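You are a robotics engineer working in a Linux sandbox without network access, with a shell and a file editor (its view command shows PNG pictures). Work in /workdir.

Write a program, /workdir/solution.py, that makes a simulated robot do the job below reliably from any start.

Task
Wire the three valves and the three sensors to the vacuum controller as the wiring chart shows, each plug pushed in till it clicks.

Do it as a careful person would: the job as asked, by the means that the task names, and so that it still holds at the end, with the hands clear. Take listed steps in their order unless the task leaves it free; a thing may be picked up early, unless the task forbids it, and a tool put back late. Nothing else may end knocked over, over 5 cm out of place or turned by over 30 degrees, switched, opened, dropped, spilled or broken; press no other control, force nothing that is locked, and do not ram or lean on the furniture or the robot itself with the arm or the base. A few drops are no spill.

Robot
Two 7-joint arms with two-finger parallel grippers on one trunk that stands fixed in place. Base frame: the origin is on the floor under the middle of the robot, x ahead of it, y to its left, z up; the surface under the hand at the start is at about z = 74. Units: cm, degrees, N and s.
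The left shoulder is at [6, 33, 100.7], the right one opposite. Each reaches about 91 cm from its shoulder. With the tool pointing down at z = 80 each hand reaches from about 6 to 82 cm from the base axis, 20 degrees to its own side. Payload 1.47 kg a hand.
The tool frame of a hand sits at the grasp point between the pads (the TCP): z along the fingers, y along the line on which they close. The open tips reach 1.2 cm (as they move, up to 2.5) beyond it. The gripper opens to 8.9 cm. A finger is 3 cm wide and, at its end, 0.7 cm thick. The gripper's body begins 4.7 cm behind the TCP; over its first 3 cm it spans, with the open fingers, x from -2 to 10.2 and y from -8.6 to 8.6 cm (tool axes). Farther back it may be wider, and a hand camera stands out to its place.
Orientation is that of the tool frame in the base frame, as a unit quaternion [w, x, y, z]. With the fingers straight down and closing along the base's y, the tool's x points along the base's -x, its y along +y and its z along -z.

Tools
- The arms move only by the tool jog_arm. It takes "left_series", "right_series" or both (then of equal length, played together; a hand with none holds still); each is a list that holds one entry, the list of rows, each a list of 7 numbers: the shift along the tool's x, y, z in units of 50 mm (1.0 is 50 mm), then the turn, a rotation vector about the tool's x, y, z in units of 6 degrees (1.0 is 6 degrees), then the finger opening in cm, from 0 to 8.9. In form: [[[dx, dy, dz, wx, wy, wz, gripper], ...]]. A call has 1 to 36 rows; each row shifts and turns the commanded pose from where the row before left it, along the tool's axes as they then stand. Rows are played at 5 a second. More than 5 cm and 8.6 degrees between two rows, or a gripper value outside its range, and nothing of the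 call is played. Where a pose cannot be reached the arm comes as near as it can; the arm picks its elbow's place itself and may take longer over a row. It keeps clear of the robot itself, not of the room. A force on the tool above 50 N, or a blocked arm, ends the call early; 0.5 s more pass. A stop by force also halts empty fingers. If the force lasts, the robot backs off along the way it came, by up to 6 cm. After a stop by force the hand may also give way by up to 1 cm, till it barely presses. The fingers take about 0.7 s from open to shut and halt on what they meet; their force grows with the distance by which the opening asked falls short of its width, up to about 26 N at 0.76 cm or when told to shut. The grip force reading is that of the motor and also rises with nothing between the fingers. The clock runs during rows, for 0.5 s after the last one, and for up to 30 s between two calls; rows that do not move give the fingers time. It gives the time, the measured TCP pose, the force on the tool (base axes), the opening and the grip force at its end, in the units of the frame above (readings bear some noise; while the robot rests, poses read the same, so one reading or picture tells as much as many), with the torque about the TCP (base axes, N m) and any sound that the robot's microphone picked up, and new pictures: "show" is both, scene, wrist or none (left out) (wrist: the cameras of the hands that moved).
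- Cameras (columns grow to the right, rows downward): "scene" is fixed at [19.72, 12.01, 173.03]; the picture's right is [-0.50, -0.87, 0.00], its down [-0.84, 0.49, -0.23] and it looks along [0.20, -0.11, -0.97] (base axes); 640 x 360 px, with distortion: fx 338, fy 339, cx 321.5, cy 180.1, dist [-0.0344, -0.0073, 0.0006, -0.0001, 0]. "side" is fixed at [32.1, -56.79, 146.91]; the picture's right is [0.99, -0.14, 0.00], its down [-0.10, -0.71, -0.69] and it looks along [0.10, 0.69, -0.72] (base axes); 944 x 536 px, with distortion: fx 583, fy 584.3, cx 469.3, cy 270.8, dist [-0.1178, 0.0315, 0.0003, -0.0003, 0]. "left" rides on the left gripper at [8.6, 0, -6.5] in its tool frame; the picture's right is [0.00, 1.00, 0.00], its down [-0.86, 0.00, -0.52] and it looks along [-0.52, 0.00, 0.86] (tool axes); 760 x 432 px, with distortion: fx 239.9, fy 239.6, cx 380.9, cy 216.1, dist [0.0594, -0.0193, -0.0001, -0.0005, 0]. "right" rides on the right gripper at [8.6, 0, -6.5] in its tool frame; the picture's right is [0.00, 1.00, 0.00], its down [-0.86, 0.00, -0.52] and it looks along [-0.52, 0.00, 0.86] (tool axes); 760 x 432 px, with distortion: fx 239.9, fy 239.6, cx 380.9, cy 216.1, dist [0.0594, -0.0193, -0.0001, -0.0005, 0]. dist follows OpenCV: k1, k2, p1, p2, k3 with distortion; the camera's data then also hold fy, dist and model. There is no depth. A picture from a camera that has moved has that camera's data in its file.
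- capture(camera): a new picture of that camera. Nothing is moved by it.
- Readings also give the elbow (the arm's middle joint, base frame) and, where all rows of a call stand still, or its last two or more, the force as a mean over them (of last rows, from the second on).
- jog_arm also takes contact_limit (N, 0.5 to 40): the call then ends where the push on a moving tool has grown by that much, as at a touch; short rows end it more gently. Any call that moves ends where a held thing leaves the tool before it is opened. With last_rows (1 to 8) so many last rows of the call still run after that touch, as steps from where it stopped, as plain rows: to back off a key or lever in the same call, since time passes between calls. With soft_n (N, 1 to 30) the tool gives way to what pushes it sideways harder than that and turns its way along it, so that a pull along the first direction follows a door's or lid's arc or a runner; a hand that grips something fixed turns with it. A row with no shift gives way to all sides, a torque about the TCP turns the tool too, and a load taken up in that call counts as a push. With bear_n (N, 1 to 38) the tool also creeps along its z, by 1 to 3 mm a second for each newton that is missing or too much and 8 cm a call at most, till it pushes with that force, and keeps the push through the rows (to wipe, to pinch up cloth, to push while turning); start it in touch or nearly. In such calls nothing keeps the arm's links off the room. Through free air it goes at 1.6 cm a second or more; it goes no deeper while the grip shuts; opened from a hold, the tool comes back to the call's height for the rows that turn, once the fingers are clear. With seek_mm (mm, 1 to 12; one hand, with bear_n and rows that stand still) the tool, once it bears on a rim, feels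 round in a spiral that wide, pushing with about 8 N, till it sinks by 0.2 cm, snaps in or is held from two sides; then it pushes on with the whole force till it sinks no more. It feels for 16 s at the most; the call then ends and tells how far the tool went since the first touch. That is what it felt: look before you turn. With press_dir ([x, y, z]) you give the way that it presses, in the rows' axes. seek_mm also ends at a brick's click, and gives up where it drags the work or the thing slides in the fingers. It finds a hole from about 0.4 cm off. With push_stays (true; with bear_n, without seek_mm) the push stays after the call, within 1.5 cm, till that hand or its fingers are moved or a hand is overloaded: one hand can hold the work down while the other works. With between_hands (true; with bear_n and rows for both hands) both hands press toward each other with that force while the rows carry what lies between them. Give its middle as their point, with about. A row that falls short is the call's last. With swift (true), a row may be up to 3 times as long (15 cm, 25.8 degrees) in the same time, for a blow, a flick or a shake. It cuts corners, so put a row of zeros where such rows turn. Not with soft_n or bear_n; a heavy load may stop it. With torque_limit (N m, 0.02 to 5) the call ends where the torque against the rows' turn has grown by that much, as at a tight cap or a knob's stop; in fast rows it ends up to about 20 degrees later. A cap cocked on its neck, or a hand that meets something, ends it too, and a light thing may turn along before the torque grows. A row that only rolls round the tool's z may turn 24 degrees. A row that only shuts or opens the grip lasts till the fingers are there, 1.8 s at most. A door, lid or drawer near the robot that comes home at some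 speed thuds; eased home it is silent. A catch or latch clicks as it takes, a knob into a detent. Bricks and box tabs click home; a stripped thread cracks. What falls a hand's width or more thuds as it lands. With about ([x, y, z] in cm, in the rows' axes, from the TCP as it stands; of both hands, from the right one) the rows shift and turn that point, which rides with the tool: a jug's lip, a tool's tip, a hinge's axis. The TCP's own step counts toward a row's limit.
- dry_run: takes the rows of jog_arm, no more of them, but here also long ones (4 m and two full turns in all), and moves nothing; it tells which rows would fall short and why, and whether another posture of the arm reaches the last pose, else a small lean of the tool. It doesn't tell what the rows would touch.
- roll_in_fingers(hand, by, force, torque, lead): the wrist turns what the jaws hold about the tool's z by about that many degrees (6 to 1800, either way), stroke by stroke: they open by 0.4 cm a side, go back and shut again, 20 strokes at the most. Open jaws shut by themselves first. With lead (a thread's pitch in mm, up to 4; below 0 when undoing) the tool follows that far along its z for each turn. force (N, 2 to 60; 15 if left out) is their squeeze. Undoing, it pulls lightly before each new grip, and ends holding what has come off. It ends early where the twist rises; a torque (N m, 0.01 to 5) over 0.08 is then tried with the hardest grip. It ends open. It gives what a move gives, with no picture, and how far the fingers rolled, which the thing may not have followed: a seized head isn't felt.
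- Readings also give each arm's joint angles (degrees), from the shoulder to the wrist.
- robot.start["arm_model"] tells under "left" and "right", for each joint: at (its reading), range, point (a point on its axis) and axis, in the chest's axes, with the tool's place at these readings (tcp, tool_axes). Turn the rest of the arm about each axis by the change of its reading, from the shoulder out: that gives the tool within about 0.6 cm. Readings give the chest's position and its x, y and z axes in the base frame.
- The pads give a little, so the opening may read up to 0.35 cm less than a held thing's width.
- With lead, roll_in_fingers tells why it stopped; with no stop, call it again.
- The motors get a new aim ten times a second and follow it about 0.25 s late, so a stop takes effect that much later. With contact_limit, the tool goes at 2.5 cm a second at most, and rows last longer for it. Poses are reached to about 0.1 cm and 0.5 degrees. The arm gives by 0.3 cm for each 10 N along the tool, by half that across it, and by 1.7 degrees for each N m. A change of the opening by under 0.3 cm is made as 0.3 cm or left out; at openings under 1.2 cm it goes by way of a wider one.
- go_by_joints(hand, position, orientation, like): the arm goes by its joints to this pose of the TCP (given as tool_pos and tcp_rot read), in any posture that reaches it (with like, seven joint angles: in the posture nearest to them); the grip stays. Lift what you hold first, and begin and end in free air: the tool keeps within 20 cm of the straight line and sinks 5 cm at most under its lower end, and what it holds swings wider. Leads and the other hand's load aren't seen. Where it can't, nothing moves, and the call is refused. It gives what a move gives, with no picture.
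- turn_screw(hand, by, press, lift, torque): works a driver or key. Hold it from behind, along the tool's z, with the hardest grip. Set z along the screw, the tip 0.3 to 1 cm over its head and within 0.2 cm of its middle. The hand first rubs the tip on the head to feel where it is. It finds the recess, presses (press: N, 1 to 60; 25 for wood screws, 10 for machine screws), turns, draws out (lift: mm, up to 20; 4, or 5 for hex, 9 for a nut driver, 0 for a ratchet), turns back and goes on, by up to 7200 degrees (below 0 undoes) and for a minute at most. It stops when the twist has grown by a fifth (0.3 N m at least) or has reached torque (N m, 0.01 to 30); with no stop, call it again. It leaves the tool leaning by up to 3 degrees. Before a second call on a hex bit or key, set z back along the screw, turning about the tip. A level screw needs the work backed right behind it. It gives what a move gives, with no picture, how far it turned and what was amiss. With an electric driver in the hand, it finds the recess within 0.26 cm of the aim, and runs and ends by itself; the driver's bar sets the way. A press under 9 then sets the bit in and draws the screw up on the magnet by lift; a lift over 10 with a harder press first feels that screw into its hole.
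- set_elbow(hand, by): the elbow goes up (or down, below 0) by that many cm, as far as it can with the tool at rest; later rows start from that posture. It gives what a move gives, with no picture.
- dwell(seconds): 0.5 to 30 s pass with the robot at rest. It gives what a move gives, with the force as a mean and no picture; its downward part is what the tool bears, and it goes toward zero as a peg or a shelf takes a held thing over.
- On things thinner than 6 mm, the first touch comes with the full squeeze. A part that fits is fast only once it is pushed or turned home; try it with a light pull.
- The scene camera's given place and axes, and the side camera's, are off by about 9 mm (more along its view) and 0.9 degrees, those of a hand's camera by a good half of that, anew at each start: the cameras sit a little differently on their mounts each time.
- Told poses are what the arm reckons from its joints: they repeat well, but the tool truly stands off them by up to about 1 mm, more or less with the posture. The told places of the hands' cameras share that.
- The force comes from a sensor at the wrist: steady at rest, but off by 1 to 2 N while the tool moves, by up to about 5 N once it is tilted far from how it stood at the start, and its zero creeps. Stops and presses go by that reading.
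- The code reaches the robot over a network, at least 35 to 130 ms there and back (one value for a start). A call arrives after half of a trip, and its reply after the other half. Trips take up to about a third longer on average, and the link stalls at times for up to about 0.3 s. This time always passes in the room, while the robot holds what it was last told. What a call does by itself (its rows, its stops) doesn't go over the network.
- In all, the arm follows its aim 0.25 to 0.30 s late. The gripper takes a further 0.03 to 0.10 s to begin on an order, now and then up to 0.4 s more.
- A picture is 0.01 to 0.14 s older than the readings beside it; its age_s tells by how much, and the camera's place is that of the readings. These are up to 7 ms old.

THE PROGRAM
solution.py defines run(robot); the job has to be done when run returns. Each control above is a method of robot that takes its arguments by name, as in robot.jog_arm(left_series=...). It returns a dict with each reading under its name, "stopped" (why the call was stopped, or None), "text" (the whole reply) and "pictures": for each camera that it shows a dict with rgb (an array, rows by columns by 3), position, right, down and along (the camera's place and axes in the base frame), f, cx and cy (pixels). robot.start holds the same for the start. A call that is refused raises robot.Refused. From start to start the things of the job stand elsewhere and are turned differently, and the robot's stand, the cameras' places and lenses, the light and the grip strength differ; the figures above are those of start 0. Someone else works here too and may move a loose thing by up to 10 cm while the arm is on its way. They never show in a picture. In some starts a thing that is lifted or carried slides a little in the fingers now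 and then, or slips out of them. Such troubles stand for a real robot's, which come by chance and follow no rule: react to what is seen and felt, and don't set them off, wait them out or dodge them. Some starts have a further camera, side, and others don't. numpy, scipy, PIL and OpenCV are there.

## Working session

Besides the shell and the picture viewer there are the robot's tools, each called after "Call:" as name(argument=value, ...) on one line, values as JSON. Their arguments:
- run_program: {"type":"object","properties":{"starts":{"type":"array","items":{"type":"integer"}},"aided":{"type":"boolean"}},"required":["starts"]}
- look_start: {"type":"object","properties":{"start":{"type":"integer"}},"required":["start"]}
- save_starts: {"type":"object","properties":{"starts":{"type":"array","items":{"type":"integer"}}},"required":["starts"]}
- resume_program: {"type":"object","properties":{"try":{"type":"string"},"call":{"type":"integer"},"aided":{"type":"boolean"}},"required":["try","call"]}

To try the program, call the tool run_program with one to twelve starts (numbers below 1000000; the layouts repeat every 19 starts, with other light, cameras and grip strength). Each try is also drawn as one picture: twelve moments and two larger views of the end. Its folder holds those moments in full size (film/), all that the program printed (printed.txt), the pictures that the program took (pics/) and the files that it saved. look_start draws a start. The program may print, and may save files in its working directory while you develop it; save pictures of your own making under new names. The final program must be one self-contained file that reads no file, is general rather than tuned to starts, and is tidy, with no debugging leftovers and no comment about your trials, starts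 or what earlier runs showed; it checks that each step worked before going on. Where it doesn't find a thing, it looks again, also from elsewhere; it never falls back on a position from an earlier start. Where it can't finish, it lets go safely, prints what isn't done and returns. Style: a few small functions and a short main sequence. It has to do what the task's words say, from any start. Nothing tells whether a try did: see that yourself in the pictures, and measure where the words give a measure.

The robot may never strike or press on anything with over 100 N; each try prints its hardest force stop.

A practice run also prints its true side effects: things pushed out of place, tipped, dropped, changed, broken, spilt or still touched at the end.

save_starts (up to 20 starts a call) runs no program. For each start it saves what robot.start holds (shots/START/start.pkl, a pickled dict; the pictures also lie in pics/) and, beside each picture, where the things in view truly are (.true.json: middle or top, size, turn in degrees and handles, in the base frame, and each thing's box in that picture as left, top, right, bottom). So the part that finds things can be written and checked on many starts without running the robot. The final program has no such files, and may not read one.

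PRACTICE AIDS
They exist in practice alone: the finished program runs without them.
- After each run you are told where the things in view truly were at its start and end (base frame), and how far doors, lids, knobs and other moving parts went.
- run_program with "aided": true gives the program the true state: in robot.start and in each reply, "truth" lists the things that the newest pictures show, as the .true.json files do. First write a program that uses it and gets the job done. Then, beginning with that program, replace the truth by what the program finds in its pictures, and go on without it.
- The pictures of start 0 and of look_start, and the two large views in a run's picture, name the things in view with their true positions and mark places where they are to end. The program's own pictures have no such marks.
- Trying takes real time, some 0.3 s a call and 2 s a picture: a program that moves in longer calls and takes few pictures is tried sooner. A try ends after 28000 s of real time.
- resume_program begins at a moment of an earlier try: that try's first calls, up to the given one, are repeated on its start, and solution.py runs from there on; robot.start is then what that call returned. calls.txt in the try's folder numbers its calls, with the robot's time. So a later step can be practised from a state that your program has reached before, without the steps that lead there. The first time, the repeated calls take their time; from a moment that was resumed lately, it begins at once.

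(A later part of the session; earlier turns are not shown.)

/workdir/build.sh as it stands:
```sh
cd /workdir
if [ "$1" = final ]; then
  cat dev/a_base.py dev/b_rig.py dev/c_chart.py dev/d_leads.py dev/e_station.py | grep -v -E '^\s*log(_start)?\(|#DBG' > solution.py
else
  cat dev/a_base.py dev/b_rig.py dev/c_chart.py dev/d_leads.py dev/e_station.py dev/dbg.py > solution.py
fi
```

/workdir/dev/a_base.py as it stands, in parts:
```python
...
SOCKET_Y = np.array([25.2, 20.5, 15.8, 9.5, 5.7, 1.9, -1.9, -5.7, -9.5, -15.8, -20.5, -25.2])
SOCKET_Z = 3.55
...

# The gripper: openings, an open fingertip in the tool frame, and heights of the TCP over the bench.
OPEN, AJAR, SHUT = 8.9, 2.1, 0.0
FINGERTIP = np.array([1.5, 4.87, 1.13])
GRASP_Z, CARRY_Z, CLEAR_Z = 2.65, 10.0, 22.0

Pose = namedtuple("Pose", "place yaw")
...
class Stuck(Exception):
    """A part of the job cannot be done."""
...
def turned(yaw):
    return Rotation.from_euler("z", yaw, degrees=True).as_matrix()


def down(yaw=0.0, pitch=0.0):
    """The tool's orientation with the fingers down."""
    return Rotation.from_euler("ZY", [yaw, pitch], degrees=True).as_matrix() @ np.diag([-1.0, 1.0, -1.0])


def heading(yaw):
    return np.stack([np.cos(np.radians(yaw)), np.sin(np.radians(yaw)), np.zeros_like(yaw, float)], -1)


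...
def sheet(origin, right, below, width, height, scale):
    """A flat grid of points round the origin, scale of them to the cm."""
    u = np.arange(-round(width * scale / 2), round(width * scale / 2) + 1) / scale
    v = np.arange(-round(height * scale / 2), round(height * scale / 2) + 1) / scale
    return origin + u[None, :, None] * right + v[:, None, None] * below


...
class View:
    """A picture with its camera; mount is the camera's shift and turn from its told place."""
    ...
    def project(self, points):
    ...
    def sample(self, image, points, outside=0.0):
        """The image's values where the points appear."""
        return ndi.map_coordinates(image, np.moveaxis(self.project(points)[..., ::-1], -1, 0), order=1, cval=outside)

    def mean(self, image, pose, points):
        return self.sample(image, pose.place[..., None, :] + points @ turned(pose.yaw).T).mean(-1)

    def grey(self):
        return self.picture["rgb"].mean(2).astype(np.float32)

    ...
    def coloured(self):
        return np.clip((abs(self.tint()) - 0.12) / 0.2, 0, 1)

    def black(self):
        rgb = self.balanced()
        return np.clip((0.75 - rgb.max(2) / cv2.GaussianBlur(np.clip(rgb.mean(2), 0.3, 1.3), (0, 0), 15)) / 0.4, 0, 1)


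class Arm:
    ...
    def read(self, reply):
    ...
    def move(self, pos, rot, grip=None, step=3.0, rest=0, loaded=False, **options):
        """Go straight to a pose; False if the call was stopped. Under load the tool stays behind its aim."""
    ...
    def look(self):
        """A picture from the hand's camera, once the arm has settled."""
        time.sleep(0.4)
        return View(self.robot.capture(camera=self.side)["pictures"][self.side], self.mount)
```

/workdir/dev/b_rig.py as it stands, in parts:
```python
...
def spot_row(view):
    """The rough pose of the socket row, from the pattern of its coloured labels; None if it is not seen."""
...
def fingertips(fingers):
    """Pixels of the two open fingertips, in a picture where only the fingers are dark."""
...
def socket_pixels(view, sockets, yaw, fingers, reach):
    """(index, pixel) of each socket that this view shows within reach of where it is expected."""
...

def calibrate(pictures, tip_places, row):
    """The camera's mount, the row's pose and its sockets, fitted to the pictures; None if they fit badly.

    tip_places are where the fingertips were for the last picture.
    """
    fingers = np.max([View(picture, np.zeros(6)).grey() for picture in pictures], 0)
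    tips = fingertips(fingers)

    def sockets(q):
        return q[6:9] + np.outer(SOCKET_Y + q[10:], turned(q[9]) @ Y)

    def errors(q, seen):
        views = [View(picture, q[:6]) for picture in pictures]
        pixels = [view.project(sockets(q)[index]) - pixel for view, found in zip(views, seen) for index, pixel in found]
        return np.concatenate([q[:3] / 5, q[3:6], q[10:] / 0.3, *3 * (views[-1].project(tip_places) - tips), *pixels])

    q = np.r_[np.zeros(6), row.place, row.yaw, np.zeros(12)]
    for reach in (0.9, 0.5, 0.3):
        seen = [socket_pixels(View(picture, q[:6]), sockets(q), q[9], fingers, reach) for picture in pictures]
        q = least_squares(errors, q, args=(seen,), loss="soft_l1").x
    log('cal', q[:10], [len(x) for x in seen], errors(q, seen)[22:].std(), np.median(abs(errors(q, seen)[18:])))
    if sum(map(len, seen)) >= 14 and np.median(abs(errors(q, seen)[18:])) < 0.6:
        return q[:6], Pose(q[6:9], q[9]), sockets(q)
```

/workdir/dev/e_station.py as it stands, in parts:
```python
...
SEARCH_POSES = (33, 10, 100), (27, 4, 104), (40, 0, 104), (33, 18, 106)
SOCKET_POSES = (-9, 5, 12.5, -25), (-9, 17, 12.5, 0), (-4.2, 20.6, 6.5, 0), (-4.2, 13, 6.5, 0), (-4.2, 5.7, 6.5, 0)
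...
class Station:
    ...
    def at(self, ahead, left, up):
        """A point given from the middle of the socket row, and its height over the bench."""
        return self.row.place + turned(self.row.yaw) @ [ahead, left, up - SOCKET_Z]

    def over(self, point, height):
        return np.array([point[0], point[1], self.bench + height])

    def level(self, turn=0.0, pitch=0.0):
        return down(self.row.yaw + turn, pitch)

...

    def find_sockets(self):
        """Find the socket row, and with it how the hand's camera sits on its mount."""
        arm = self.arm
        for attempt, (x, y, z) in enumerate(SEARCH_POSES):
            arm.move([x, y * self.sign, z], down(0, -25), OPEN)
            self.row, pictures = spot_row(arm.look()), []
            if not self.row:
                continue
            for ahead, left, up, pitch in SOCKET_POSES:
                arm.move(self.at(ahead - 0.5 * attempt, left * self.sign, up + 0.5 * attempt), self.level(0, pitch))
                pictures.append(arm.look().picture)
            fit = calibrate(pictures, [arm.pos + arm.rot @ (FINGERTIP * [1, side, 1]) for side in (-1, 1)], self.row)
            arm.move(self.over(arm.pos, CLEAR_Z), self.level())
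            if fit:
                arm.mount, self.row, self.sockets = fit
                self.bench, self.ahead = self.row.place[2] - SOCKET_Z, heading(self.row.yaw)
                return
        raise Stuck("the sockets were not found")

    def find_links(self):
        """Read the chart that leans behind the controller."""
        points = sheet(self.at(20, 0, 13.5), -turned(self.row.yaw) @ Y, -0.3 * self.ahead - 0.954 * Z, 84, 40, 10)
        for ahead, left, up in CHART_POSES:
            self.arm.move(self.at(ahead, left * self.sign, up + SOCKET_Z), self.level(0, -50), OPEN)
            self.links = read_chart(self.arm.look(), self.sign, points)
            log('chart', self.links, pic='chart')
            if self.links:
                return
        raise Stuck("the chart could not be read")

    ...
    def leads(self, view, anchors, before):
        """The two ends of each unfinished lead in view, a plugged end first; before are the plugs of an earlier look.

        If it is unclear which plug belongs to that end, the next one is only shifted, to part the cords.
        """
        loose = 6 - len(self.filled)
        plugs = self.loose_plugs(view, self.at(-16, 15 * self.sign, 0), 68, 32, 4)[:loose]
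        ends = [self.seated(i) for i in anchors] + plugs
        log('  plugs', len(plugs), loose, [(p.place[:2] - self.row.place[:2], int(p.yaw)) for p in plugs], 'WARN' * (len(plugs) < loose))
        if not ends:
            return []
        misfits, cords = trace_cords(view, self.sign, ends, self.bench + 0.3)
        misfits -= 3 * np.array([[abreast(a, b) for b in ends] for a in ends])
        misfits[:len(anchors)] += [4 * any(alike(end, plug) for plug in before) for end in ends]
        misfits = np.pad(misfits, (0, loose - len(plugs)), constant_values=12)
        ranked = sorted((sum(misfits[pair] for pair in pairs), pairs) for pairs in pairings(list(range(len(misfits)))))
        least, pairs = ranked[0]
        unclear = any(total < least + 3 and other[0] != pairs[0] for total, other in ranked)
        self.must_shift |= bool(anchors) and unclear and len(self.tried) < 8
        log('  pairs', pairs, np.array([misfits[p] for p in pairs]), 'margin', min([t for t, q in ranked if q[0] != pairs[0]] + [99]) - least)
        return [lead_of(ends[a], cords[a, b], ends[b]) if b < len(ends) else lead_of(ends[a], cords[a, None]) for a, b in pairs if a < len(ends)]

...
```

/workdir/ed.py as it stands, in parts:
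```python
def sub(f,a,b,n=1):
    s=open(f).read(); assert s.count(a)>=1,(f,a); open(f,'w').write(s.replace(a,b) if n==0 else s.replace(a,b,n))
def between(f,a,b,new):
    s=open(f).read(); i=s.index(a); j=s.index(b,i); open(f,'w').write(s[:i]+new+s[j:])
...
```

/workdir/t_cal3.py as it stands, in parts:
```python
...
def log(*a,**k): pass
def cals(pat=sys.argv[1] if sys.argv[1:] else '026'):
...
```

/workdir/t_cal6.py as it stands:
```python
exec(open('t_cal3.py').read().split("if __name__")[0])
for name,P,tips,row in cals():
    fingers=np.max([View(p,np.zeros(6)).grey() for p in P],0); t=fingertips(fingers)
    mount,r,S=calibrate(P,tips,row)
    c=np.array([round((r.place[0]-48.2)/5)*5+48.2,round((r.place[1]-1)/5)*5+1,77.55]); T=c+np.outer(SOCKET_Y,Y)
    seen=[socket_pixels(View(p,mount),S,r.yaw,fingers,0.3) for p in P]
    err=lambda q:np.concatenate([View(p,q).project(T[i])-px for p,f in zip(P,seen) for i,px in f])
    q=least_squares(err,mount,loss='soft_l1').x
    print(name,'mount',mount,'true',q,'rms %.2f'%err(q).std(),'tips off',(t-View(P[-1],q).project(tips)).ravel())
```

```bash
cd /workdir; cat t_cal3.py; ls runs | tail -40; cp solution.py /tmp/sol_touch.py; sh build.sh; timeout 500 python3 t_cal6.py 029 026
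```

```text
import sys,glob,pickle
exec(open('dev/a_base.py').read()+open('dev/b_rig.py').read())
np.set_printoptions(precision=2, suppress=True, linewidth=250)
def log(*a,**k): pass
def cals(pat=sys.argv[1] if sys.argv[1:] else '026'):
    for d in sorted(glob.glob('runs/%s_start*'%pat)):
        with open(d+'/cal.pkl','rb') as f:
            k=0
            while True:
                try: P,tips,row=pickle.load(f)
                except EOFError: break
                yield d.split('start')[-1]+'LR'[k%2],[dict(p,rgb=cv2.imdecode(p['rgb'],1)) for p in P],tips,Pose(*row)
                k+=1
if __name__=='__main__':
    ims=[]
    for name,P,tips,row in cals():
        fingers=np.max([View(p,np.zeros(6)).grey() for p in P],0)
        t=fingertips(fingers)
        im=cv2.cvtColor(cv2.resize(fingers[215:335,200:565],None,fx=1.3,fy=1.3,interpolation=cv2.INTER_CUBIC).clip(0,255).astype(np.uint8),cv2.COLOR_GRAY2BGR)
        for u,v in t: cv2.circle(im,(int((u-200)*1.3),int((v-215)*1.3)),2,(0,0,255),-1)
        cv2.putText(im,name,(200,15),0,.5,(255,0,0),1); ims.append(im)
        print(name,t.ravel(),(t-View(P[-1],np.zeros(6)).project(tips)).ravel(),P[0]['f'],P[0]['cx'],P[0]['cy'])
    cv2.imwrite('v/z.png',np.vstack([np.hstack(ims[i:i+4]) for i in range(0,16,4)]))
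019_start11
020_start11
021_start0
021_start11
021_start12
021_start13
021_start14
021_start17
021_start18
021_start6
022_start13
022_start8
023_start0
024_start18
025_start19
025_start20
025_start21
025_start22
025_start23
025_start27
025_start30
025_start32
025_start34
025_start37
026_start14
026_start23
026_start38
026_start39
026_start40
026_start41
026_start42
026_start43
027_start41
027_start44
027_start45
027_start47
027_start50
027_start52
029_start22
029_start41
22L mount [-0.1   0.27  0.43  0.3  -0.01  0.28] true [-0.11  0.32  0.43  0.28  0.03  0.22] rms 0.24 tips off [-0.17  1.45  0.08  1.19]
22R mount [ 0.29 -0.13  0.18 -0.36 -0.43  1.05] true [ 0.38 -0.1   0.17 -0.27 -0.35  1.01] rms 0.24 tips off [2.52 0.44 2.73 0.7 ]
41L mount [-0.34  0.38  0.37 -0.45  0.56 -0.36] true [-0.19  0.32  0.56  0.06  0.52 -0.32] rms 0.57 tips off [ 6.37 -4.88  0.72 -4.49]
41R mount [ 0.1   0.08  0.67 -0.1   0.04 -0.32] true [ 0.09  0.14  0.69 -0.07  0.01 -0.27] rms 0.22 tips off [-0.11  1.17 -0.48  1.44]
```

```bash
cd /workdir; cat > t_cal7.py <<'E'
exec(open('t_cal3.py').read().split("if __name__")[0])
for name,P,tips,row in cals():
    fingers=np.max([View(p,np.zeros(6)).grey() for p in P],0); t=fingertips(fingers)
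    mount,r,S=calibrate(P,tips,row)
    c=np.array([round((r.place[0]-48.2)/5)*5+48.2,round((r.place[1]-1)/5)*5+1,77.55]); T=c+np.outer(SOCKET_Y,Y)
    seen=[socket_pixels(View(p,mount),S,r.yaw,fingers,0.3) for p in P]
    def V(p,q): return View(dict(p,f=p['f']*(1+q[6]/100),fy=p['fy']*(1+q[6]/100),cx=p['cx']+q[7],cy=p['cy']+q[8],dist=list(np.array(p['dist'])+[q[9]/100,q[10]/100,0,0,0])),q[:6])
    for free in ([],[6],[6,7,8],[6,7,8,9,10]):
        def full(x):
            q=np.zeros(11); q[:6]=x[:6]; q[free]=x[6:]; return q
        err=lambda x:np.concatenate([V(p,full(x)).project(T[i])-px for p,f in zip(P,seen) for i,px in f])
        x=least_squares(err,np.r_[mount,np.zeros(len(free))],loss='soft_l1').x
        print(name,free,full(x),'rms %.2f'%err(x).std(),'tips off',(t-V(P[-1],full(x)).project(tips)).ravel())
        if name=='41L' and not free:
            for p,f in zip(P,seen): print('    ',[(i,(V(p,full(x)).project(T[i])-px).round(1).tolist()) for i,px in f])
    print('   ',{k:v for k,v in P[0].items() if k in('f','fy','cx','cy','dist','model')})
E
python3 t_cal7.py 029
```

```text
22L [] [-0.11  0.32  0.43  0.28  0.03  0.22  0.    0.    0.    0.    0.  ] rms 0.24 tips off [-0.17  1.45  0.08  1.19]
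22L [6] [-0.11  0.32  0.39  0.28  0.01  0.23  0.26  0.    0.    0.    0.  ] rms 0.23 tips off [-0.28  1.51  0.37  1.25]
22L [6, 7, 8] [-0.1   0.33  0.49 -0.19  0.02  0.23 -0.11  0.09  2.24  0.    0.  ] rms 0.21 tips off [ 0.41  1.36 -0.25  1.12]
22L [6, 7, 8, 9, 10] [-0.11  0.34  0.51 -0.22  0.03  0.23 -0.11  0.08  2.4  -0.04 -0.01] rms 0.20 tips off [ 0.49  1.37 -0.46  1.13]
    {'f': 239.9, 'cx': 380.9, 'cy': 216.1, 'fy': 239.6, 'dist': array([ 0.06, -0.02, -0.  , -0.  ,  0.  ]), 'model': 'radial'}
22R [] [ 0.38 -0.1   0.17 -0.27 -0.35  1.01  0.    0.    0.    0.    0.  ] rms 0.24 tips off [2.52 0.44 2.73 0.7 ]
22R [6] [ 0.39 -0.09  0.23 -0.26 -0.38  1.01 -0.42  0.    0.    0.    0.  ] rms 0.22 tips off [2.96 0.37 2.61 0.64]
22R [6, 7, 8] [ 0.36 -0.11  0.11  0.27 -0.37  1.01  0.02 -0.41 -2.51  0.    0.  ] rms 0.19 tips off [2.06 0.55 2.98 0.81]
22R [6, 7, 8, 9, 10] [ 0.36 -0.11  0.1   0.26 -0.35  1.01 -0.08 -0.36 -2.49  0.3  -0.12] rms 0.18 tips off [1.93 0.53 3.08 0.81]
    {'f': 239.9, 'cx': 380.9, 'cy': 216.1, 'fy': 239.6, 'dist': array([ 0.06, -0.02, -0.  , -0.  ,  0.  ]), 'model': 'radial'}
41L [] [-0.19  0.32  0.56  0.06  0.52 -0.32  0.    0.    0.    0.    0.  ] rms 0.57 tips off [ 6.37 -4.88  0.72 -4.49]
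     [(0, [0.9, 0.3]), (1, [0.8, 0.3]), (2, [0.2, 0.2]), (3, [-0.2, 0.1]), (4, [-0.4, 0.1]), (5, [-0.7, 0.0]), (6, [-0.9, -0.0]), (7, [-1.2, -0.1]), (8, [-1.4, -0.2]), (9, [-1.8, -0.2]), (10, [-2.0, -0.3]), (11, [-2.2, -0.4])]
     [(1, [0.1, 0.7]), (2, [-0.0, 0.6]), (3, [-0.1, 0.6]), (5, [-0.1, 0.5]), (6, [0.0, 0.5]), (7, [0.2, 0.4]), (8, [0.4, 0.4])]
     [(0, [-0.0, 0.1]), (1, [-0.1, 0.0]), (2, [-0.2, 0.0]), (3, [-0.0, -0.0]), (4, [0.1, -0.0]), (5, [0.3, 0.1])]
     [(0, [-0.1, -0.2]), (2, [-0.1, -0.2]), (3, [-0.1, -0.2]), (5, [0.2, -0.3]), (6, [0.5, -0.3]), (7, [0.8, -0.2])]
     [(0, [0.3, -0.0]), (1, [0.1, -0.0]), (3, [-0.1, -0.1]), (4, [-0.1, -0.2]), (5, [0.1, -0.1]), (7, [0.7, -0.2]), (8, [1.2, -0.3])]
41L [6] [-0.21  0.36  0.78  0.17  0.56 -0.33 -1.51  0.    0.    0.    0.  ] rms 0.39 tips off [ 7.14 -4.9  -0.68 -4.53]
41L [6, 7, 8] [-0.14  0.32  0.51  1.29  0.58 -0.35 -0.56  1.15 -5.35  0.    0.  ] rms 0.28 tips off [ 6.   -4.45  1.75 -4.05]
41L [6, 7, 8, 9, 10] [-0.14  0.32  0.5   1.29  0.57 -0.35 -0.65  1.13 -5.39  0.15 -0.03] rms 0.27 tips off [ 5.89 -4.48  1.95 -4.09]
    {'f': 239.9, 'cx': 380.9, 'cy': 216.1, 'fy': 239.6, 'dist': array([ 0.06, -0.02, -0.  , -0.  ,  0.  ]), 'model': 'radial'}
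41R [] [ 0.09  0.14  0.69 -0.07  0.01 -0.27  0.    0.    0.    0.    0.  ] rms 0.22 tips off [-0.11  1.17 -0.48  1.44]
41R [6] [ 0.09  0.14  0.68 -0.07  0.02 -0.27  0.06  0.    0.    0.    0.  ] rms 0.21 tips off [-0.19  1.19 -0.45  1.45]
41R [6, 7, 8] [ 0.05  0.14  0.7  -0.24 -0.   -0.27  0.04 -0.7   0.78  0.    0.  ] rms 0.19 tips off [-0.47  1.14 -1.02  1.37]
41R [6, 7, 8, 9, 10] [ 0.05  0.14  0.7  -0.25 -0.   -0.27  0.   -0.69  0.84  0.11 -0.05] rms 0.19 tips off [-0.45  1.14 -1.01  1.37]
    {'f': 239.9, 'cx': 380.9, 'cy': 216.1, 'fy': 239.6, 'dist': array([ 0.06, -0.02, -0.  , -0.  ,  0.  ]), 'model': 'radial'}
```

```bash
cd /workdir; cat > t_cal8.py <<'E'
exec(open('t_cal3.py').read().split("if __name__")[0])
from multiprocessing import Pool
def cal2(pictures, tip_places, row, sf=1e-4, sdy=0.3, wt=(3,3), sm=5, sc=1e-4, wz=100):
    fingers = np.max([View(picture, np.zeros(6)).grey() for picture in pictures], 0)
    tips = fingertips(fingers)
    def sockets(q): return q[6:9] + np.outer(SOCKET_Y + q[10:22], turned(q[9]) @ Y)
    def views(q):
        return [View(dict(p,f=p['f']*(1+q[22]*sf),fy=p['fy']*(1+q[22]*sf),cx=p['cx']+q[23]*sc,cy=p['cy']+q[24]*sc),q[:6]) for p in pictures]
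    def errors(q, seen):
        V=views(q)
        pixels = [view.project(sockets(q)[index]) - pixel for k,(view, found) in enumerate(zip(V, seen)) for index, pixel in found]
        return np.concatenate([q[:3] / sm, q[3:6], q[10:22] / sdy, q[22:],[wz*(q[8]-77.55)], *np.array(wt) * (V[-1].project(tip_places) - tips), *pixels])
    q = np.r_[np.zeros(6), row.place, row.yaw, np.zeros(12+3)]
    for reach in (0.9, 0.5, 0.3):
        seen = [socket_pixels(v, sockets(q), q[9], fingers, reach) for v in views(q)]
        q = least_squares(errors, q, args=(seen,), loss="soft_l1").x
    e=errors(q,seen)
    return q,e[26:].std(),np.median(abs(e[22:])),sockets(q),e[22:26]
D=list(cals('026'))+list(cals('029'))
print([d[0] for d in D])
def one(a):
    (name,P,tips,row),kw=a
    q,s,m,S,te=cal2(P,tips,row,**kw)
    c=np.array([round((q[6]-48.2)/5)*5+48.2,round((q[7]-1)/5)*5+1,77.55]); T=c+np.outer(SOCKET_Y,Y)
    d=(S-T)[:6] if name[-1]=='L' else (S-T)[6:]
    return [*d.mean(0),abs(d[:,1]).max(),q[9],s,m,q[22]*kw.get('sf',0)*100]
for kw in [dict(wz=0),{},dict(wt=(3,0.5)),dict(wt=(1,0.5)),dict(sf=0.01,sc=3),dict(sf=0.01,sc=3,wt=(1,1)),dict(sf=0.01,sc=3,wz=0)]:
    with Pool(4) as p: E=np.array(p.map(one,[(d,kw) for d in D]))
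    print(kw,'mean',E.mean(0),'std',E.std(0),'max',abs(E).max(0))
    for k,n in enumerate(['x','y','z','ymax','yaw','rms','med']):
        if n in('x','y','z','ymax','med'): print('   ',n,E[:,k])
E
time python3 t_cal8.py
```

```text
['14L', '14R', '23L', '23R', '38L', '38R', '39L', '39R', '40L', '40R', '41L', '41R', '42L', '42R', '43L', '43R', '22L', '22R', '41L', '41R']
{'wz': 0} mean [-0.02 -0.03  0.01  0.08 -0.    0.4   0.2   0.  ] std [0.04 0.07 0.1  0.06 0.12 0.24 0.1  0.  ] max [0.13 0.2  0.32 0.24 0.39 0.97 0.46 0.  ]
    x [-0.01 -0.04 -0.05 -0.04  0.03  0.09  0.02 -0.13  0.02 -0.01 -0.02 -0.07 -0.05 -0.03 -0.03 -0.06 -0.03 -0.03  0.02 -0.04]
    y [ 0.02  0.    0.03 -0.02 -0.   -0.04  0.01  0.04 -0.04 -0.08 -0.2   0.05  0.05 -0.06 -0.01 -0.14 -0.   -0.11 -0.13  0.01]
    z [ 0.01 -0.02  0.01  0.   -0.03 -0.02 -0.02 -0.04  0.03 -0.08  0.28 -0.07  0.03 -0.1  -0.02 -0.03 -0.04  0.    0.32 -0.02]
    ymax [0.06 0.03 0.05 0.02 0.07 0.09 0.03 0.07 0.06 0.11 0.24 0.06 0.06 0.07 0.01 0.17 0.02 0.13 0.15 0.03]
    med [0.23 0.38 0.14 0.17 0.24 0.46 0.25 0.19 0.11 0.15 0.33 0.23 0.2  0.15 0.09 0.3  0.12 0.09 0.11 0.1 ]
{} mean [-0.02 -0.03  0.    0.08 -0.    0.43  0.24  0.  ] std [0.07 0.07 0.01 0.06 0.13 0.24 0.11 0.  ] max [0.16 0.2  0.02 0.24 0.39 0.98 0.49 0.  ]
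    x [-0.01 -0.04 -0.05 -0.04  0.02  0.08  0.01 -0.14  0.02 -0.03  0.08 -0.09 -0.04 -0.06 -0.04 -0.07 -0.04 -0.03  0.16 -0.05]
    y [ 0.02  0.    0.04 -0.02 -0.01 -0.04  0.01  0.04 -0.04 -0.08 -0.2   0.05  0.05 -0.05 -0.01 -0.14 -0.01 -0.11 -0.16  0.02]
    z [ 0.   -0.    0.    0.   -0.   -0.   -0.   -0.    0.   -0.01  0.02 -0.01  0.   -0.01 -0.   -0.   -0.    0.    0.02 -0.  ]
    ymax [0.06 0.02 0.06 0.02 0.06 0.09 0.02 0.09 0.07 0.1  0.24 0.08 0.07 0.07 0.03 0.18 0.01 0.13 0.19 0.02]
    med [0.22 0.41 0.15 0.17 0.29 0.49 0.22 0.19 0.15 0.22 0.41 0.33 0.23 0.27 0.09 0.35 0.12 0.09 0.28 0.12]
{'wt': (3, 0.5)} mean [-0.02 -0.03  0.    0.08 -0.01  0.41  0.23  0.  ] std [0.04 0.07 0.   0.06 0.14 0.24 0.12 0.  ] max [0.11 0.19 0.01 0.23 0.32 0.97 0.51 0.  ]
    x [-0.01 -0.03 -0.06 -0.03  0.04  0.08  0.02 -0.11  0.01  0.03 -0.05 -0.04 -0.05  0.02 -0.02 -0.06 -0.03 -0.02 -0.04 -0.03]
    y [ 0.02  0.02  0.04 -0.02 -0.01 -0.03  0.    0.03 -0.04 -0.08 -0.19  0.05  0.04 -0.06 -0.01 -0.13 -0.   -0.12 -0.15  0.01]
    z [ 0.   -0.    0.    0.   -0.   -0.   -0.   -0.    0.   -0.    0.01 -0.    0.   -0.   -0.   -0.   -0.    0.    0.01 -0.  ]
    ymax [0.05 0.04 0.05 0.03 0.07 0.08 0.02 0.08 0.07 0.1  0.23 0.07 0.07 0.08 0.02 0.17 0.01 0.13 0.17 0.02]
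    med [0.21 0.35 0.12 0.16 0.27 0.51 0.22 0.14 0.15 0.2  0.47 0.36 0.17 0.25 0.1  0.32 0.15 0.08 0.31 0.12]
{'wt': (1, 0.5)} mean [-0.02 -0.03  0.    0.08  0.01  0.39  0.19  0.  ] std [0.06 0.07 0.   0.05 0.15 0.24 0.09 0.  ] max [0.13 0.19 0.   0.22 0.34 0.97 0.42 0.  ]
    x [-0.   -0.04 -0.06 -0.03  0.02  0.05 -0.01 -0.12  0.03 -0.02  0.08 -0.09 -0.04 -0.04 -0.03 -0.08 -0.06 -0.01  0.13 -0.05]
    y [ 0.02  0.01  0.04 -0.02 -0.01 -0.03  0.    0.03 -0.04 -0.08 -0.19  0.06  0.04 -0.06 -0.01 -0.13 -0.   -0.12 -0.14  0.01]
    z [ 0.  0.  0.  0. -0.  0.  0. -0.  0. -0.  0. -0.  0. -0. -0. -0. -0.  0.  0. -0.]
    ymax [0.05 0.04 0.05 0.03 0.07 0.08 0.03 0.07 0.07 0.11 0.22 0.07 0.07 0.08 0.01 0.17 0.02 0.13 0.15 0.03]
    med [0.23 0.33 0.12 0.16 0.23 0.42 0.21 0.15 0.13 0.14 0.33 0.22 0.2  0.11 0.09 0.3  0.1  0.07 0.19 0.09]
{'sf': 0.01, 'sc': 3} mean [-0.02 -0.03  0.    0.09  0.    0.33  0.17 -0.38] std [0.06 0.08 0.   0.06 0.13 0.19 0.09 0.39] max [0.14 0.23 0.01 0.28 0.39 0.74 0.36 1.05]
    x [-0.01 -0.04 -0.05 -0.05  0.    0.08  0.   -0.14  0.02 -0.04  0.06 -0.1  -0.04 -0.08 -0.05 -0.07 -0.05 -0.03  0.13 -0.05]
    y [-0.03  0.08  0.03 -0.01 -0.04  0.01  0.01  0.07 -0.03 -0.09 -0.23  0.04  0.03 -0.06  0.   -0.12 -0.   -0.11 -0.18  0.03]
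    z [ 0.   -0.    0.    0.    0.    0.    0.   -0.    0.   -0.    0.01 -0.    0.   -0.   -0.   -0.   -0.   -0.    0.01 -0.  ]
    ymax [0.1  0.14 0.07 0.02 0.12 0.1  0.05 0.08 0.06 0.11 0.28 0.06 0.06 0.07 0.02 0.15 0.03 0.13 0.21 0.04]
    med [0.16 0.28 0.1  0.1  0.16 0.36 0.13 0.15 0.12 0.17 0.31 0.16 0.19 0.13 0.05 0.3  0.1  0.08 0.29 0.08]
{'sf': 0.01, 'sc': 3, 'wt': (1, 1)} mean [-0.02 -0.03  0.    0.09  0.01  0.3   0.16 -0.39] std [0.07 0.07 0.   0.05 0.15 0.18 0.09 0.29] max [0.16 0.2  0.01 0.23 0.33 0.72 0.35 1.01]
    x [-0.   -0.04 -0.05 -0.04 -0.    0.07 -0.   -0.13  0.02 -0.04  0.08 -0.11 -0.04 -0.08 -0.05 -0.07 -0.05 -0.02  0.16 -0.05]
    y [-0.04  0.09  0.03 -0.01 -0.04  0.02  0.    0.07 -0.03 -0.08 -0.2   0.05  0.03 -0.07  0.   -0.11 -0.01 -0.11 -0.16  0.03]
    z [ 0.   -0.    0.    0.    0.    0.    0.   -0.    0.   -0.    0.   -0.    0.   -0.   -0.   -0.   -0.   -0.    0.01 -0.  ]
    ymax [0.1  0.15 0.07 0.03 0.13 0.11 0.05 0.08 0.06 0.1  0.23 0.07 0.06 0.08 0.01 0.14 0.03 0.13 0.17 0.04]
    med [0.16 0.28 0.09 0.11 0.17 0.35 0.13 0.15 0.11 0.16 0.34 0.17 0.18 0.1  0.04 0.28 0.09 0.06 0.17 0.08]
{'sf': 0.01, 'sc': 3, 'wz': 0} mean [-0.03 -0.03  0.02  0.09 -0.    0.3   0.15 -0.41] std [0.04 0.07 0.09 0.05 0.13 0.18 0.08 0.31] max [0.12 0.21 0.28 0.24 0.4  0.73 0.35 1.1 ]
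    x [-0.01 -0.03 -0.05 -0.05 -0.    0.08 -0.   -0.12  0.01 -0.01 -0.02 -0.1  -0.05 -0.05 -0.04 -0.06 -0.04 -0.02  0.04 -0.04]
    y [-0.03  0.08  0.03 -0.01 -0.04  0.01  0.01  0.07 -0.03 -0.08 -0.21  0.04  0.03 -0.06  0.   -0.12 -0.   -0.11 -0.15  0.03]
    z [ 0.01 -0.03  0.01  0.02  0.01  0.02  0.02 -0.05  0.03 -0.08  0.25 -0.03  0.04 -0.09 -0.02 -0.03 -0.02 -0.01  0.28 -0.01]
    ymax [0.1  0.14 0.07 0.02 0.12 0.1  0.05 0.08 0.05 0.1  0.24 0.07 0.06 0.08 0.01 0.14 0.03 0.12 0.16 0.05]
    med [0.15 0.27 0.09 0.09 0.16 0.35 0.1  0.15 0.1  0.14 0.28 0.16 0.13 0.13 0.04 0.28 0.1  0.08 0.08 0.08]
real	1m21.089s
user	2m33.725s
sys	0m1.474s
```

```bash
cd /workdir; grep -v '^#' runs/029_start41/log.txt | cut -c1-200; echo; grep -v '^#' runs/029_start22/log.txt | cut -c1-200; echo; grep -v '^#' runs/027_start41/log.txt | grep -E 'cal |pinch|width|inhand|press|SEEK|INJECT|INSERT|hover' | cut -c1-190 | head -70
```

```text
    8 spot 0.85 ([57.8   0.75 77.3 ] 0)
   18 cal [-0.34  0.38  0.37 -0.45  0.56 -0.36 58.24  0.88 77.87  0.08] (12 7 6 6 7) 0.29 0.11
   19 width 8.89
   22 touch [52.97 31.37 77.89] [0.2 0.1 0.1] [1.83 0.   0.96]
   23 [001_shut] shut
   28 touch [35.23 36.87 76.49] [-0.1  0.  -0.2] [-0.    0.11  0.15]
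   29 [002_shut] shut
   36 spot 0.84 ([57.8   0.75 77.55] 0)
   46 cal [ 0.1   0.08  0.67 -0.1   0.04 -0.32 58.14  1.01 77.53  0.07] (12 7 6 6 7) 0.18 0.10
   47 width 8.89
   50 touch [ 53.1  -29.68  77.71] [-0.3 -0.2  0.6] [-0.92 -0.   -0.65]
   51 [003_shut] shut
   56 touch [ 35.23 -35.01  76.42] [-0.1 -0.1  0.1] [ 0.    0.   -0.07]
   57 [004_shut] shut

    8 spot 0.82 ([57.8   1.25 77.8 ] 0)
   18 cal [-0.1   0.27  0.43  0.3  -0.01  0.28 58.15  1.   77.51 -0.08] (12 7 6 6 7) 0.18 0.12
   19 width 8.88
   22 touch [52.99 31.2  78.77] [ 0.1 -0.1 -0.1] [ 2.06 -0.    1.34]
   23 [001_shut] shut
   28 touch [35.19 37.03 76.45] [0.1 0.1 0.1] [0.11 0.34 0.31]
   29 [002_shut] shut
   36 spot 0.82 ([58.17  0.5  77.3 ] 3)
   46 cal [ 0.29 -0.13  0.18 -0.36 -0.43  1.05 58.2   0.86 77.55 -0.1 ] (12 6 4 5 7) 0.14 0.09
   47 width 8.88
   50 touch [ 52.98 -29.88  77.76] [-0.2 -0.1  0.3] [-1.03  0.   -0.59]
   51 [003_shut] shut
   56 touch [ 35.17 -35.05  76.44] [-0.2 -0.3  0. ] [ 0.23 -0.23 -0.13]
   57 [004_shut] shut

   18 cal [-0.35  0.41  0.34 -0.48  0.52 -0.36 58.25  0.85 77.91  0.08] (12 8 6 6 7) 0.28 0.13
   25 [003_hover] hover [-7.39 22.39] -28 crowding [0.  0.3 0.3] pin 0.00 TRUE [-0.39 -0.03 -0.41] dyaw 0 tilt 90
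   34   pinch [ 0.01 -0.01  0.02] 
   35   width 1.19 [-0.2 -0.1 -0.2]
   39 INJECT DROP [-7.83 21.3   6.34] 0.00
   45 [005_hover] hover [-7.07 20.78] -19 crowding [0.  0.3 0.3] pin 0.00 TRUE [-0.19  0.01 -0.31] dyaw 0 tilt 90
   50   pinch [0.07 0.04 0.05] 
   51   width 1.19 [-0.4  0.   0. ]
   60 [007_hover] hover [-15.09  19.1 ] -47 crowding [0.  0.3 0.3] pin 0.00 TRUE [-0.15 -0.08 -0.41] dyaw -1 tilt 90
   65   pinch [ 0.02  0.03 -0.05] 
   66   width 1.23 [ 0.   0.1 -0.1]
   69 INJECT DROP [-15.75  19.82   1.72] 0.00
   75 [009_hover] hover [-14.46  18.69] -50 crowding [0.  0.3 0.3] pin 0.00 TRUE [-0.16 -0.11 -0.31] dyaw -1 tilt 90
   81   pinch [-0.03  0.05  0.03] 
   82   width 1.19 [-0.5  0.   0.1]
   91 [011_hover] hover [-14.48  18.7 ] -50 crowding [0.  0.3 0.3] pin 0.00 TRUE [-0.14 -0.1  -0.31] dyaw -0 tilt 90
   96   pinch [-0.05 -0.03 -0.1 ] 
   97   width 1.29 [-0.6 -0.3  0.4]
  100 INJECT DROP [-15.12  19.39   1.61] 0.00
  106 [013_hover] hover [-13.95  19.05] -42 crowding [0.  0.3 0.3] pin 0.00 TRUE [-0.14 -0.13 -0.31] dyaw -0 tilt 90
  111   pinch [ 0.03  0.01 -0.02] 
  112   width 1.23 [-0.2  0.1  0. ]
  121 [015_hover] hover [-10.8   21.66] -11 crowding [0.  0.3 0.3] pin 0.00 TRUE [-0.26  0.04 -0.31] dyaw 0 tilt 90
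  126   pinch [-0.02 -0.02 -0.02] 
  127   width 1.23 [0.  0.  0.3]
  131 [016_hand] inhand -1.36 1.54 2.90 1.23 TRUE [-0.72  0.    2.3 ] yaw 90.0 tilt 90
  138   press True [-0.61  0.09 -0.03] [-7.9  0.3 -0.4] peak 6.60
  141 INSERT 3 True time 305.80
  145 [018_hover] hover [-9.02 26.43] 62 crowding [0.  0.3 0.3] pin 0.00 TRUE [-0.09  0.21 -0.31] dyaw -0 tilt 90
  150   pinch [-0.03 -0.    0.01] 
  151   width 1.19 [-0.4  0.   0.6]
  154 INJECT OFF -0.30
  155 [019_hand] inhand -1.48 1.44 2.92 1.19 TRUE [-0.82  0.07  2.38] yaw 90.0 tilt 90
  165 [021_hover] hover [-8.93 26.18] 64 crowding [0.  0.3 0.3] pin 0.00 TRUE [-0.03  0.23 -0.41] dyaw -1 tilt 90
  170   pinch [ 0.1  -0.01  0.01] 
  171   width 0.00 [-0.3 -0.7 10.1]
  177 [023_hover] hover [-8.3  25.87] 62 crowding [0.  0.3 0.3] pin 0.00 TRUE [-0.    0.16 -0.31] dyaw 0 tilt 90
  182   pinch [-0.04 -0.04  0.06] 
  183   width 0.00 [-0.1  0.1  0.2]
  189 [025_hover] hover [-7.79 25.53] 59 crowding [0.  0.3 0.3] pin 0.00 TRUE [ 0.01  0.2  -0.31] dyaw 0 tilt 90
  194   pinch [0.04 0.08 0.03] 
  195   width 1.15 [-0.7 -0.5  1. ]
  204 [027_hover] hover [-20.86  24.98] 112 crowding [0.  0.3 0.3] pin 0.00 TRUE [ 0.13  0.15 -0.31] dyaw -1 tilt 90
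  209   pinch [ 0.03 -0.03  0.  ] 
  210   width 1.23 [-0.6  0.   0. ]
  213 INJECT DROP [-20.51  24.11   0.91] 0.00
  219 [029_hover] hover [-19.51  24.27] 105 crowding [0.  0.3 0.3] pin 0.00 TRUE [ 0.11  0.11 -0.31] dyaw -1 tilt 90
  224   pinch [ 0.03 -0.03  0.09] 
  225   width 1.15 [-0.3  0.1  0.3]
  234 [031_hover] hover [-20.56  21.42] 105 crowding [0.  0.3 0.3] pin 0.00 TRUE [ 0.08  0.18 -0.31] dyaw 1 tilt 89
  239   pinch [-0.01  0.02  0.06] 
  240   width 1.19 [-0.2 -0.2  0.4]
  244 [032_hand] inhand -1.14 1.88 3.02 1.19 TRUE [-1.03  0.08  2.35] yaw 90.0 tilt 90
  259   press False [0.28 0.03 0.01] [-38.5   0.7   4. ] peak 38.50
  261 [033_hand] inhand 0 0 0 0.00
  268 [035_hover] hover [-1.91 19.91] 20 crowding [121.82 161.98  81.98] pin 15.38 TRUE [-0.11  0.08  1.69] dyaw -5 tilt 113
  273   pinch [-0.04 -0.07 -0.07] 
  274   width 1.29 [-0.2 -0.7  0.3]
  283 [037_hover] hover [-1.8  19.83] 25 crowding [176.98 188.87 137.21] pin 22.70
  288   pinch [-0.04  0.06 -0.02] 
  289   width 1.15 [0.5 0.1 1.2]
  298 [039_hover] hover [-16.12  26.86] 91 crowding [0.  0.3 0.3] pin 0.00 TRUE [-0.01  0.13 -0.31] dyaw 1 tilt 90
  303   pinch [ 0.05 -0.04  0.08] 
  304   width 0.88 [-1.9 -0.2  5.5]
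  310 [041_hover] hover [-15.58  26.78] 90 crowding [0.  0.3 0.3] pin 0.00 TRUE [-0.03  0.17 -0.31] dyaw -0 tilt 90
  315   pinch [-0.03 -0.04  0.02] 
  316   width 0.00 [-0.5 -1.4  6. ]
  322 [043_hover] hover [-14.99  26.66] 90 crowding [0.  0.3 0.3] pin 0.00 TRUE [-0.01  0.16 -0.31] dyaw -1 tilt 90
  327   pinch [-0.05 -0.03 -0.08] 
  328   width 0.00 [-0.6 -0.3  0.2]
```

```bash
cd /workdir; cat > /tmp/e.py <<'E'
from ed import *
sub(A,'''# The gripper: openings, an open fingertip in the tool frame, and heights of the TCP over the bench.''','''# The gripper: openings, an open fingertip in the tool frame, and heights of the TCP over the bench.''')
sub(A,'GRASP_Z, CARRY_Z, CLEAR_Z = 2.65, 10.0, 22.0','TOUCH_Z, GRASP_Z, CARRY_Z, CLEAR_Z = 2.45, 2.65, 10.0, 22.0')
sub(B,'''def calibrate(pictures, tip_places, row):
    """The camera's mount, the row's pose and its sockets, fitted to the pictures; None if they fit badly.

    tip_places are where the fingertips were for the last picture.
    """''','''def calibrate(pictures, tip_places, row):
    """The camera's mount, the row's pose and its sockets, fitted to the pictures; None if they fit badly.

    tip_places are where the fingertips were for the last picture. The row keeps its height.
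    """''')
sub(B,'''        return np.concatenate([q[:3] / 5, q[3:6], q[10:] / 0.3, *3 * (views[-1].project(tip_places) - tips), *pixels])''','''        priors = np.r_[q[:3] / 5, q[3:6], (q[8] - row.place[2]) / 0.01, q[10:] / 0.3]
        return np.concatenate([priors, *(views[-1].project(tip_places) - tips) * [2.5, 0.5], *pixels])''')
sub(B,'''errors(q, seen)[22:].std(), np.median(abs(errors(q, seen)[18:])))''','''errors(q, seen)[23:].std(), np.median(abs(errors(q, seen)[23:])))''')
sub(B,'''np.median(abs(errors(q, seen)[18:])) < 0.6:''','''np.median(abs(errors(q, seen)[23:])) < 0.7:''')
between(E,'    def find_sockets(self):','    def find_links(self):','''    def feel_bench(self, view):
        """The bench's height, from a light touch with shut fingers where this view shows it bare."""
        arm, spots = self.arm, sheet(self.at(-7.5, 15 * self.sign, 0), X, Y, 12, 32, 4)
        clutter = view.sample(np.maximum(view.coloured(), view.black()), spots)
        spot = spots.reshape(-1, 3)[ndi.gaussian_filter(clutter, 6, mode="constant", cval=0.3).argmin()]
        arm.move(spot + 12 * Z, self.level(), SHUT)
        arm.move(spot + 4 * Z, self.level(), step=0.5, contact_limit=4)
        arm.move(spot + 0.5 * Z, self.level(), step=0.1, contact_limit=3)
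        bench = arm.pos[2] - TOUCH_Z
        log('bench', bench, spot - self.row.place, ndi.gaussian_filter(clutter, 6, mode="constant", cval=0.3).min() * 100, 'WARN' * bool(abs(bench - 74) > 0.12))
        arm.move(spot + CLEAR_Z * Z, self.level())
        return bench

    def find_sockets(self):
        """Find the socket row, and with it how the hand's camera sits on its mount."""
        arm = self.arm
        for attempt, (x, y, z) in enumerate(SEARCH_POSES):
            arm.move([x, y * self.sign, z], down(0, -25), OPEN)
            self.row, views = spot_row(arm.look()), []
            if not self.row:
                continue
            for ahead, left, up, pitch in SOCKET_POSES:
                arm.move(self.at(ahead - 0.5 * attempt, left * self.sign, up + 0.5 * attempt), self.level(0, pitch))
                views.append(arm.look())
            tips = [arm.pos + arm.rot @ (FINGERTIP * [1, side, 1]) for side in (-1, 1)]
            self.bench = self.feel_bench(views[1])
            fit = calibrate([view.picture for view in views], tips, Pose(self.over(self.row.place, SOCKET_Z), self.row.yaw))
            if fit:
                arm.mount, self.row, self.sockets = fit
                self.ahead = heading(self.row.yaw)
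                return
        raise Stuck("the sockets were not found")

''')
E
PYTHONPATH=. python3 /tmp/e.py; cat ed.py; sh build.sh; grep -v '^#' runs/027_start50/log.txt | grep -E 'survey|plugs|pairs|PLAN|SECOND|INJECT|INSERT' | cut -c1-260 | head -40
cat > t_spot.py <<'E'
exec(open('t_cal3.py').read().split("if __name__")[0])
ims=[]
for name,P,tips,row in list(cals('026'))+list(cals('029')):
    sign=1 if name[-1]=='L' else -1
    view=View(P[1],np.zeros(6))
    spots=sheet(row.place+turned(row.yaw)@[-7.5,15*sign,-SOCKET_Z],X,Y,12,32,4)
    clutter=view.sample(np.maximum(view.coloured(), view.black()), spots)
    g=ndi.gaussian_filter(clutter, 6, mode="constant", cval=0.3)
    spot=spots.reshape(-1,3)[g.argmin()]
    im=np.ascontiguousarray(P[1]['rgb'][:,:,::-1])
    cv2.polylines(im,[np.int32(view.project(spot+np.array([[-1.5,-.7,0],[1.5,-.7,0],[1.5,.7,0],[-1.5,.7,0]])))],True,(0,0,255),1)
    cv2.putText(im,'%s %.1f'%(name,100*g.min()),(130,100),0,.6,(0,255,255),1)
    ims.append(im[80:330,120:640])
cv2.imwrite('v/z.png',cv2.resize(np.vstack([np.hstack(ims[i:i+4]) for i in range(0,20,4)]),None,fx=.8,fy=.8,interpolation=cv2.INTER_AREA))
E
python3 t_spot.py
```

```text
def sub(f,a,b,n=1):
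    s=open(f).read(); assert s.count(a)>=1,(f,a); open(f,'w').write(s.replace(a,b) if n==0 else s.replace(a,b,n))
def between(f,a,b,new):
    s=open(f).read(); i=s.index(a); j=s.index(b,i); open(f,'w').write(s[:i]+new+s[j:])
A,B,C,D,E=['/workdir/dev/%s.py'%n for n in ('a_base','b_rig','c_chart','d_leads','e_station')]
   23 [002_survey] survey 0 () [] 
   23   plugs 6 6 (([-17.91  25.27] 60) ([-15.9  11.5] -30) ([-9.36  4.49] 0) ([-9.44  9.07] 0) ([-13.75  15.53] -31) ([-14.64  20.49] 13)) 
   23   pairs ((0 5) (1 4) (2 3)) [25.   22.   -0.03] margin 3.00
   23 PLAN ((4 70 [-9.  4.] 14) (5 0 [-16.  11.] 16) (3 0 [-15.  20.] 25)) 7.33
   48 INSERT 4 True time 86.80
   50 [005_survey] survey 0 (4) [1.] 
   50   plugs 5 5 (([-17.97  25.2 ] 61) ([-15.91  11.49] -29) ([-13.74  15.51] -31) ([-14.63  20.48] 13) ([-5.75 12.9 ] 26)) 
   50   pairs ((0 5) (1 4) (2 3)) [ 3.73 25.   22.  ] margin 25.27
   50 SECOND 4 [-6. 13.] 26
   63 INJECT DROP [-4.42 25.14  2.93] 0.00
   67 [007_survey] survey 1 (4) [1.] 
   67   plugs 5 5 (([-17.75  25.54] 61) ([-14.6   20.46] 13) ([-6.21 22.36] 47) ([-13.78  15.4 ] -34) ([-15.92  11.47] -29)) 
   67   pairs ((0 1) (2 3) (4 5)) [10.02  6.39 22.  ] margin 2.11
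   67 SECOND 4 [-18.  26.] 61
   82 [009_survey] survey 2 (4) [1.] 
   82   plugs 5 5 (([-6.33 22.21] 49) ([-14.9   20.39] 16) ([-21.88  25.3 ] 85) ([-13.67  15.33] -34) ([-15.94  11.5 ] -30)) 
   82   pairs ((0 3) (1 2) (4 5)) [ 6.97  6.97 22.  ] margin 6.34
   82 SECOND 4 [-22.  25.] 85
  107 INSERT 0 True time 222.40
  109 [012_survey] survey 0 (0 4) [1. 1.] 
  109   plugs 4 4 (([-6.27 22.28] 49) ([-13.76  15.41] -33) ([-15.88  11.49] -30) ([-2.33 25.53] 157)) 
  109   pairs ((0 3) (1 2)) [25. 22.] margin 3.00
  109 PLAN ((3 0 [-6. 22.] 26) (5 0 [-16.  11.] 15)) 7.56
  136 INSERT 3 True time 274.80
  138 [015_survey] survey 0 (0 3 4) [1. 1. 1.] 
  138   plugs 3 3 (([-15.92  11.51] -29) ([-13.77  15.44] -31) ([-2.55 25.61] 156)) 
  138   pairs ((0 3) (1 2)) [29. 22.] margin 3.00
  138 SECOND 3 [-3. 26.] 156
  156 [017_survey] survey 1 (0 3 4) [1. 1. 1.] 
  156   plugs 3 3 (([-15.92  11.5 ] -30) ([-13.78  15.43] -31) ([-2.43 25.3 ] -6)) 
  156   pairs ((0 3) (1 2)) [25. 22.] margin 7.00
  156 SECOND 3 [-2. 25.] -6
  171 [019_survey] survey 2 (0 3 4) [1. 1. 1.] 
  171   plugs 3 3 (([-15.94  11.55] -30) ([-12.63  32.54] 58) ([-13.74  15.44] -31)) 
  171   pairs ((0 2) (1 3)) [25. 22.] margin 7.00
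  171 SECOND 3 [-13.  33.] 58
  184 INJECT DROP [-4.38 20.53  6.17] 0.00
  188 [021_survey] survey 3 (0 3 4) [1. 1. 1.] 
  188   plugs 3 3 (([-15.88  11.5 ] -31) ([-6.77 20.14] -69) ([-13.78  15.44] -31)) 
  188   pairs ((0 2) (1 3)) [25. 22.] margin 7.00
```

View /workdir/v/z.png

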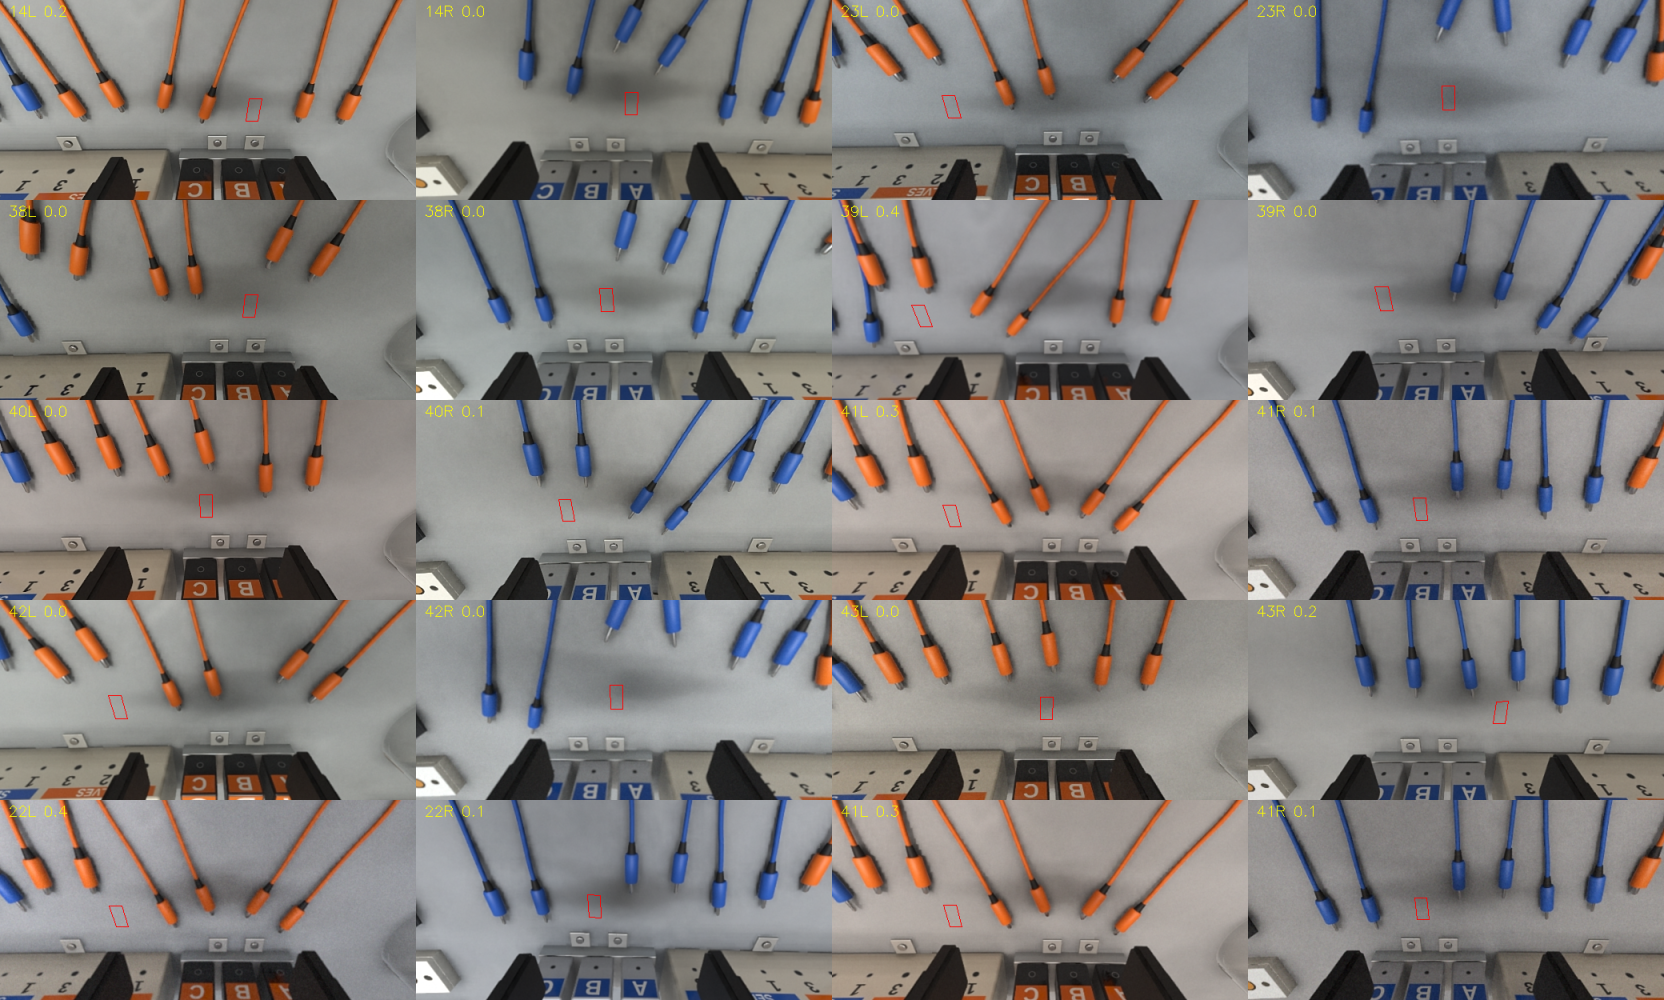

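```bash
cd /workdir; python3 recs.py 027_start50 2 1 2 5 7 9
```

```text
(no output)
```

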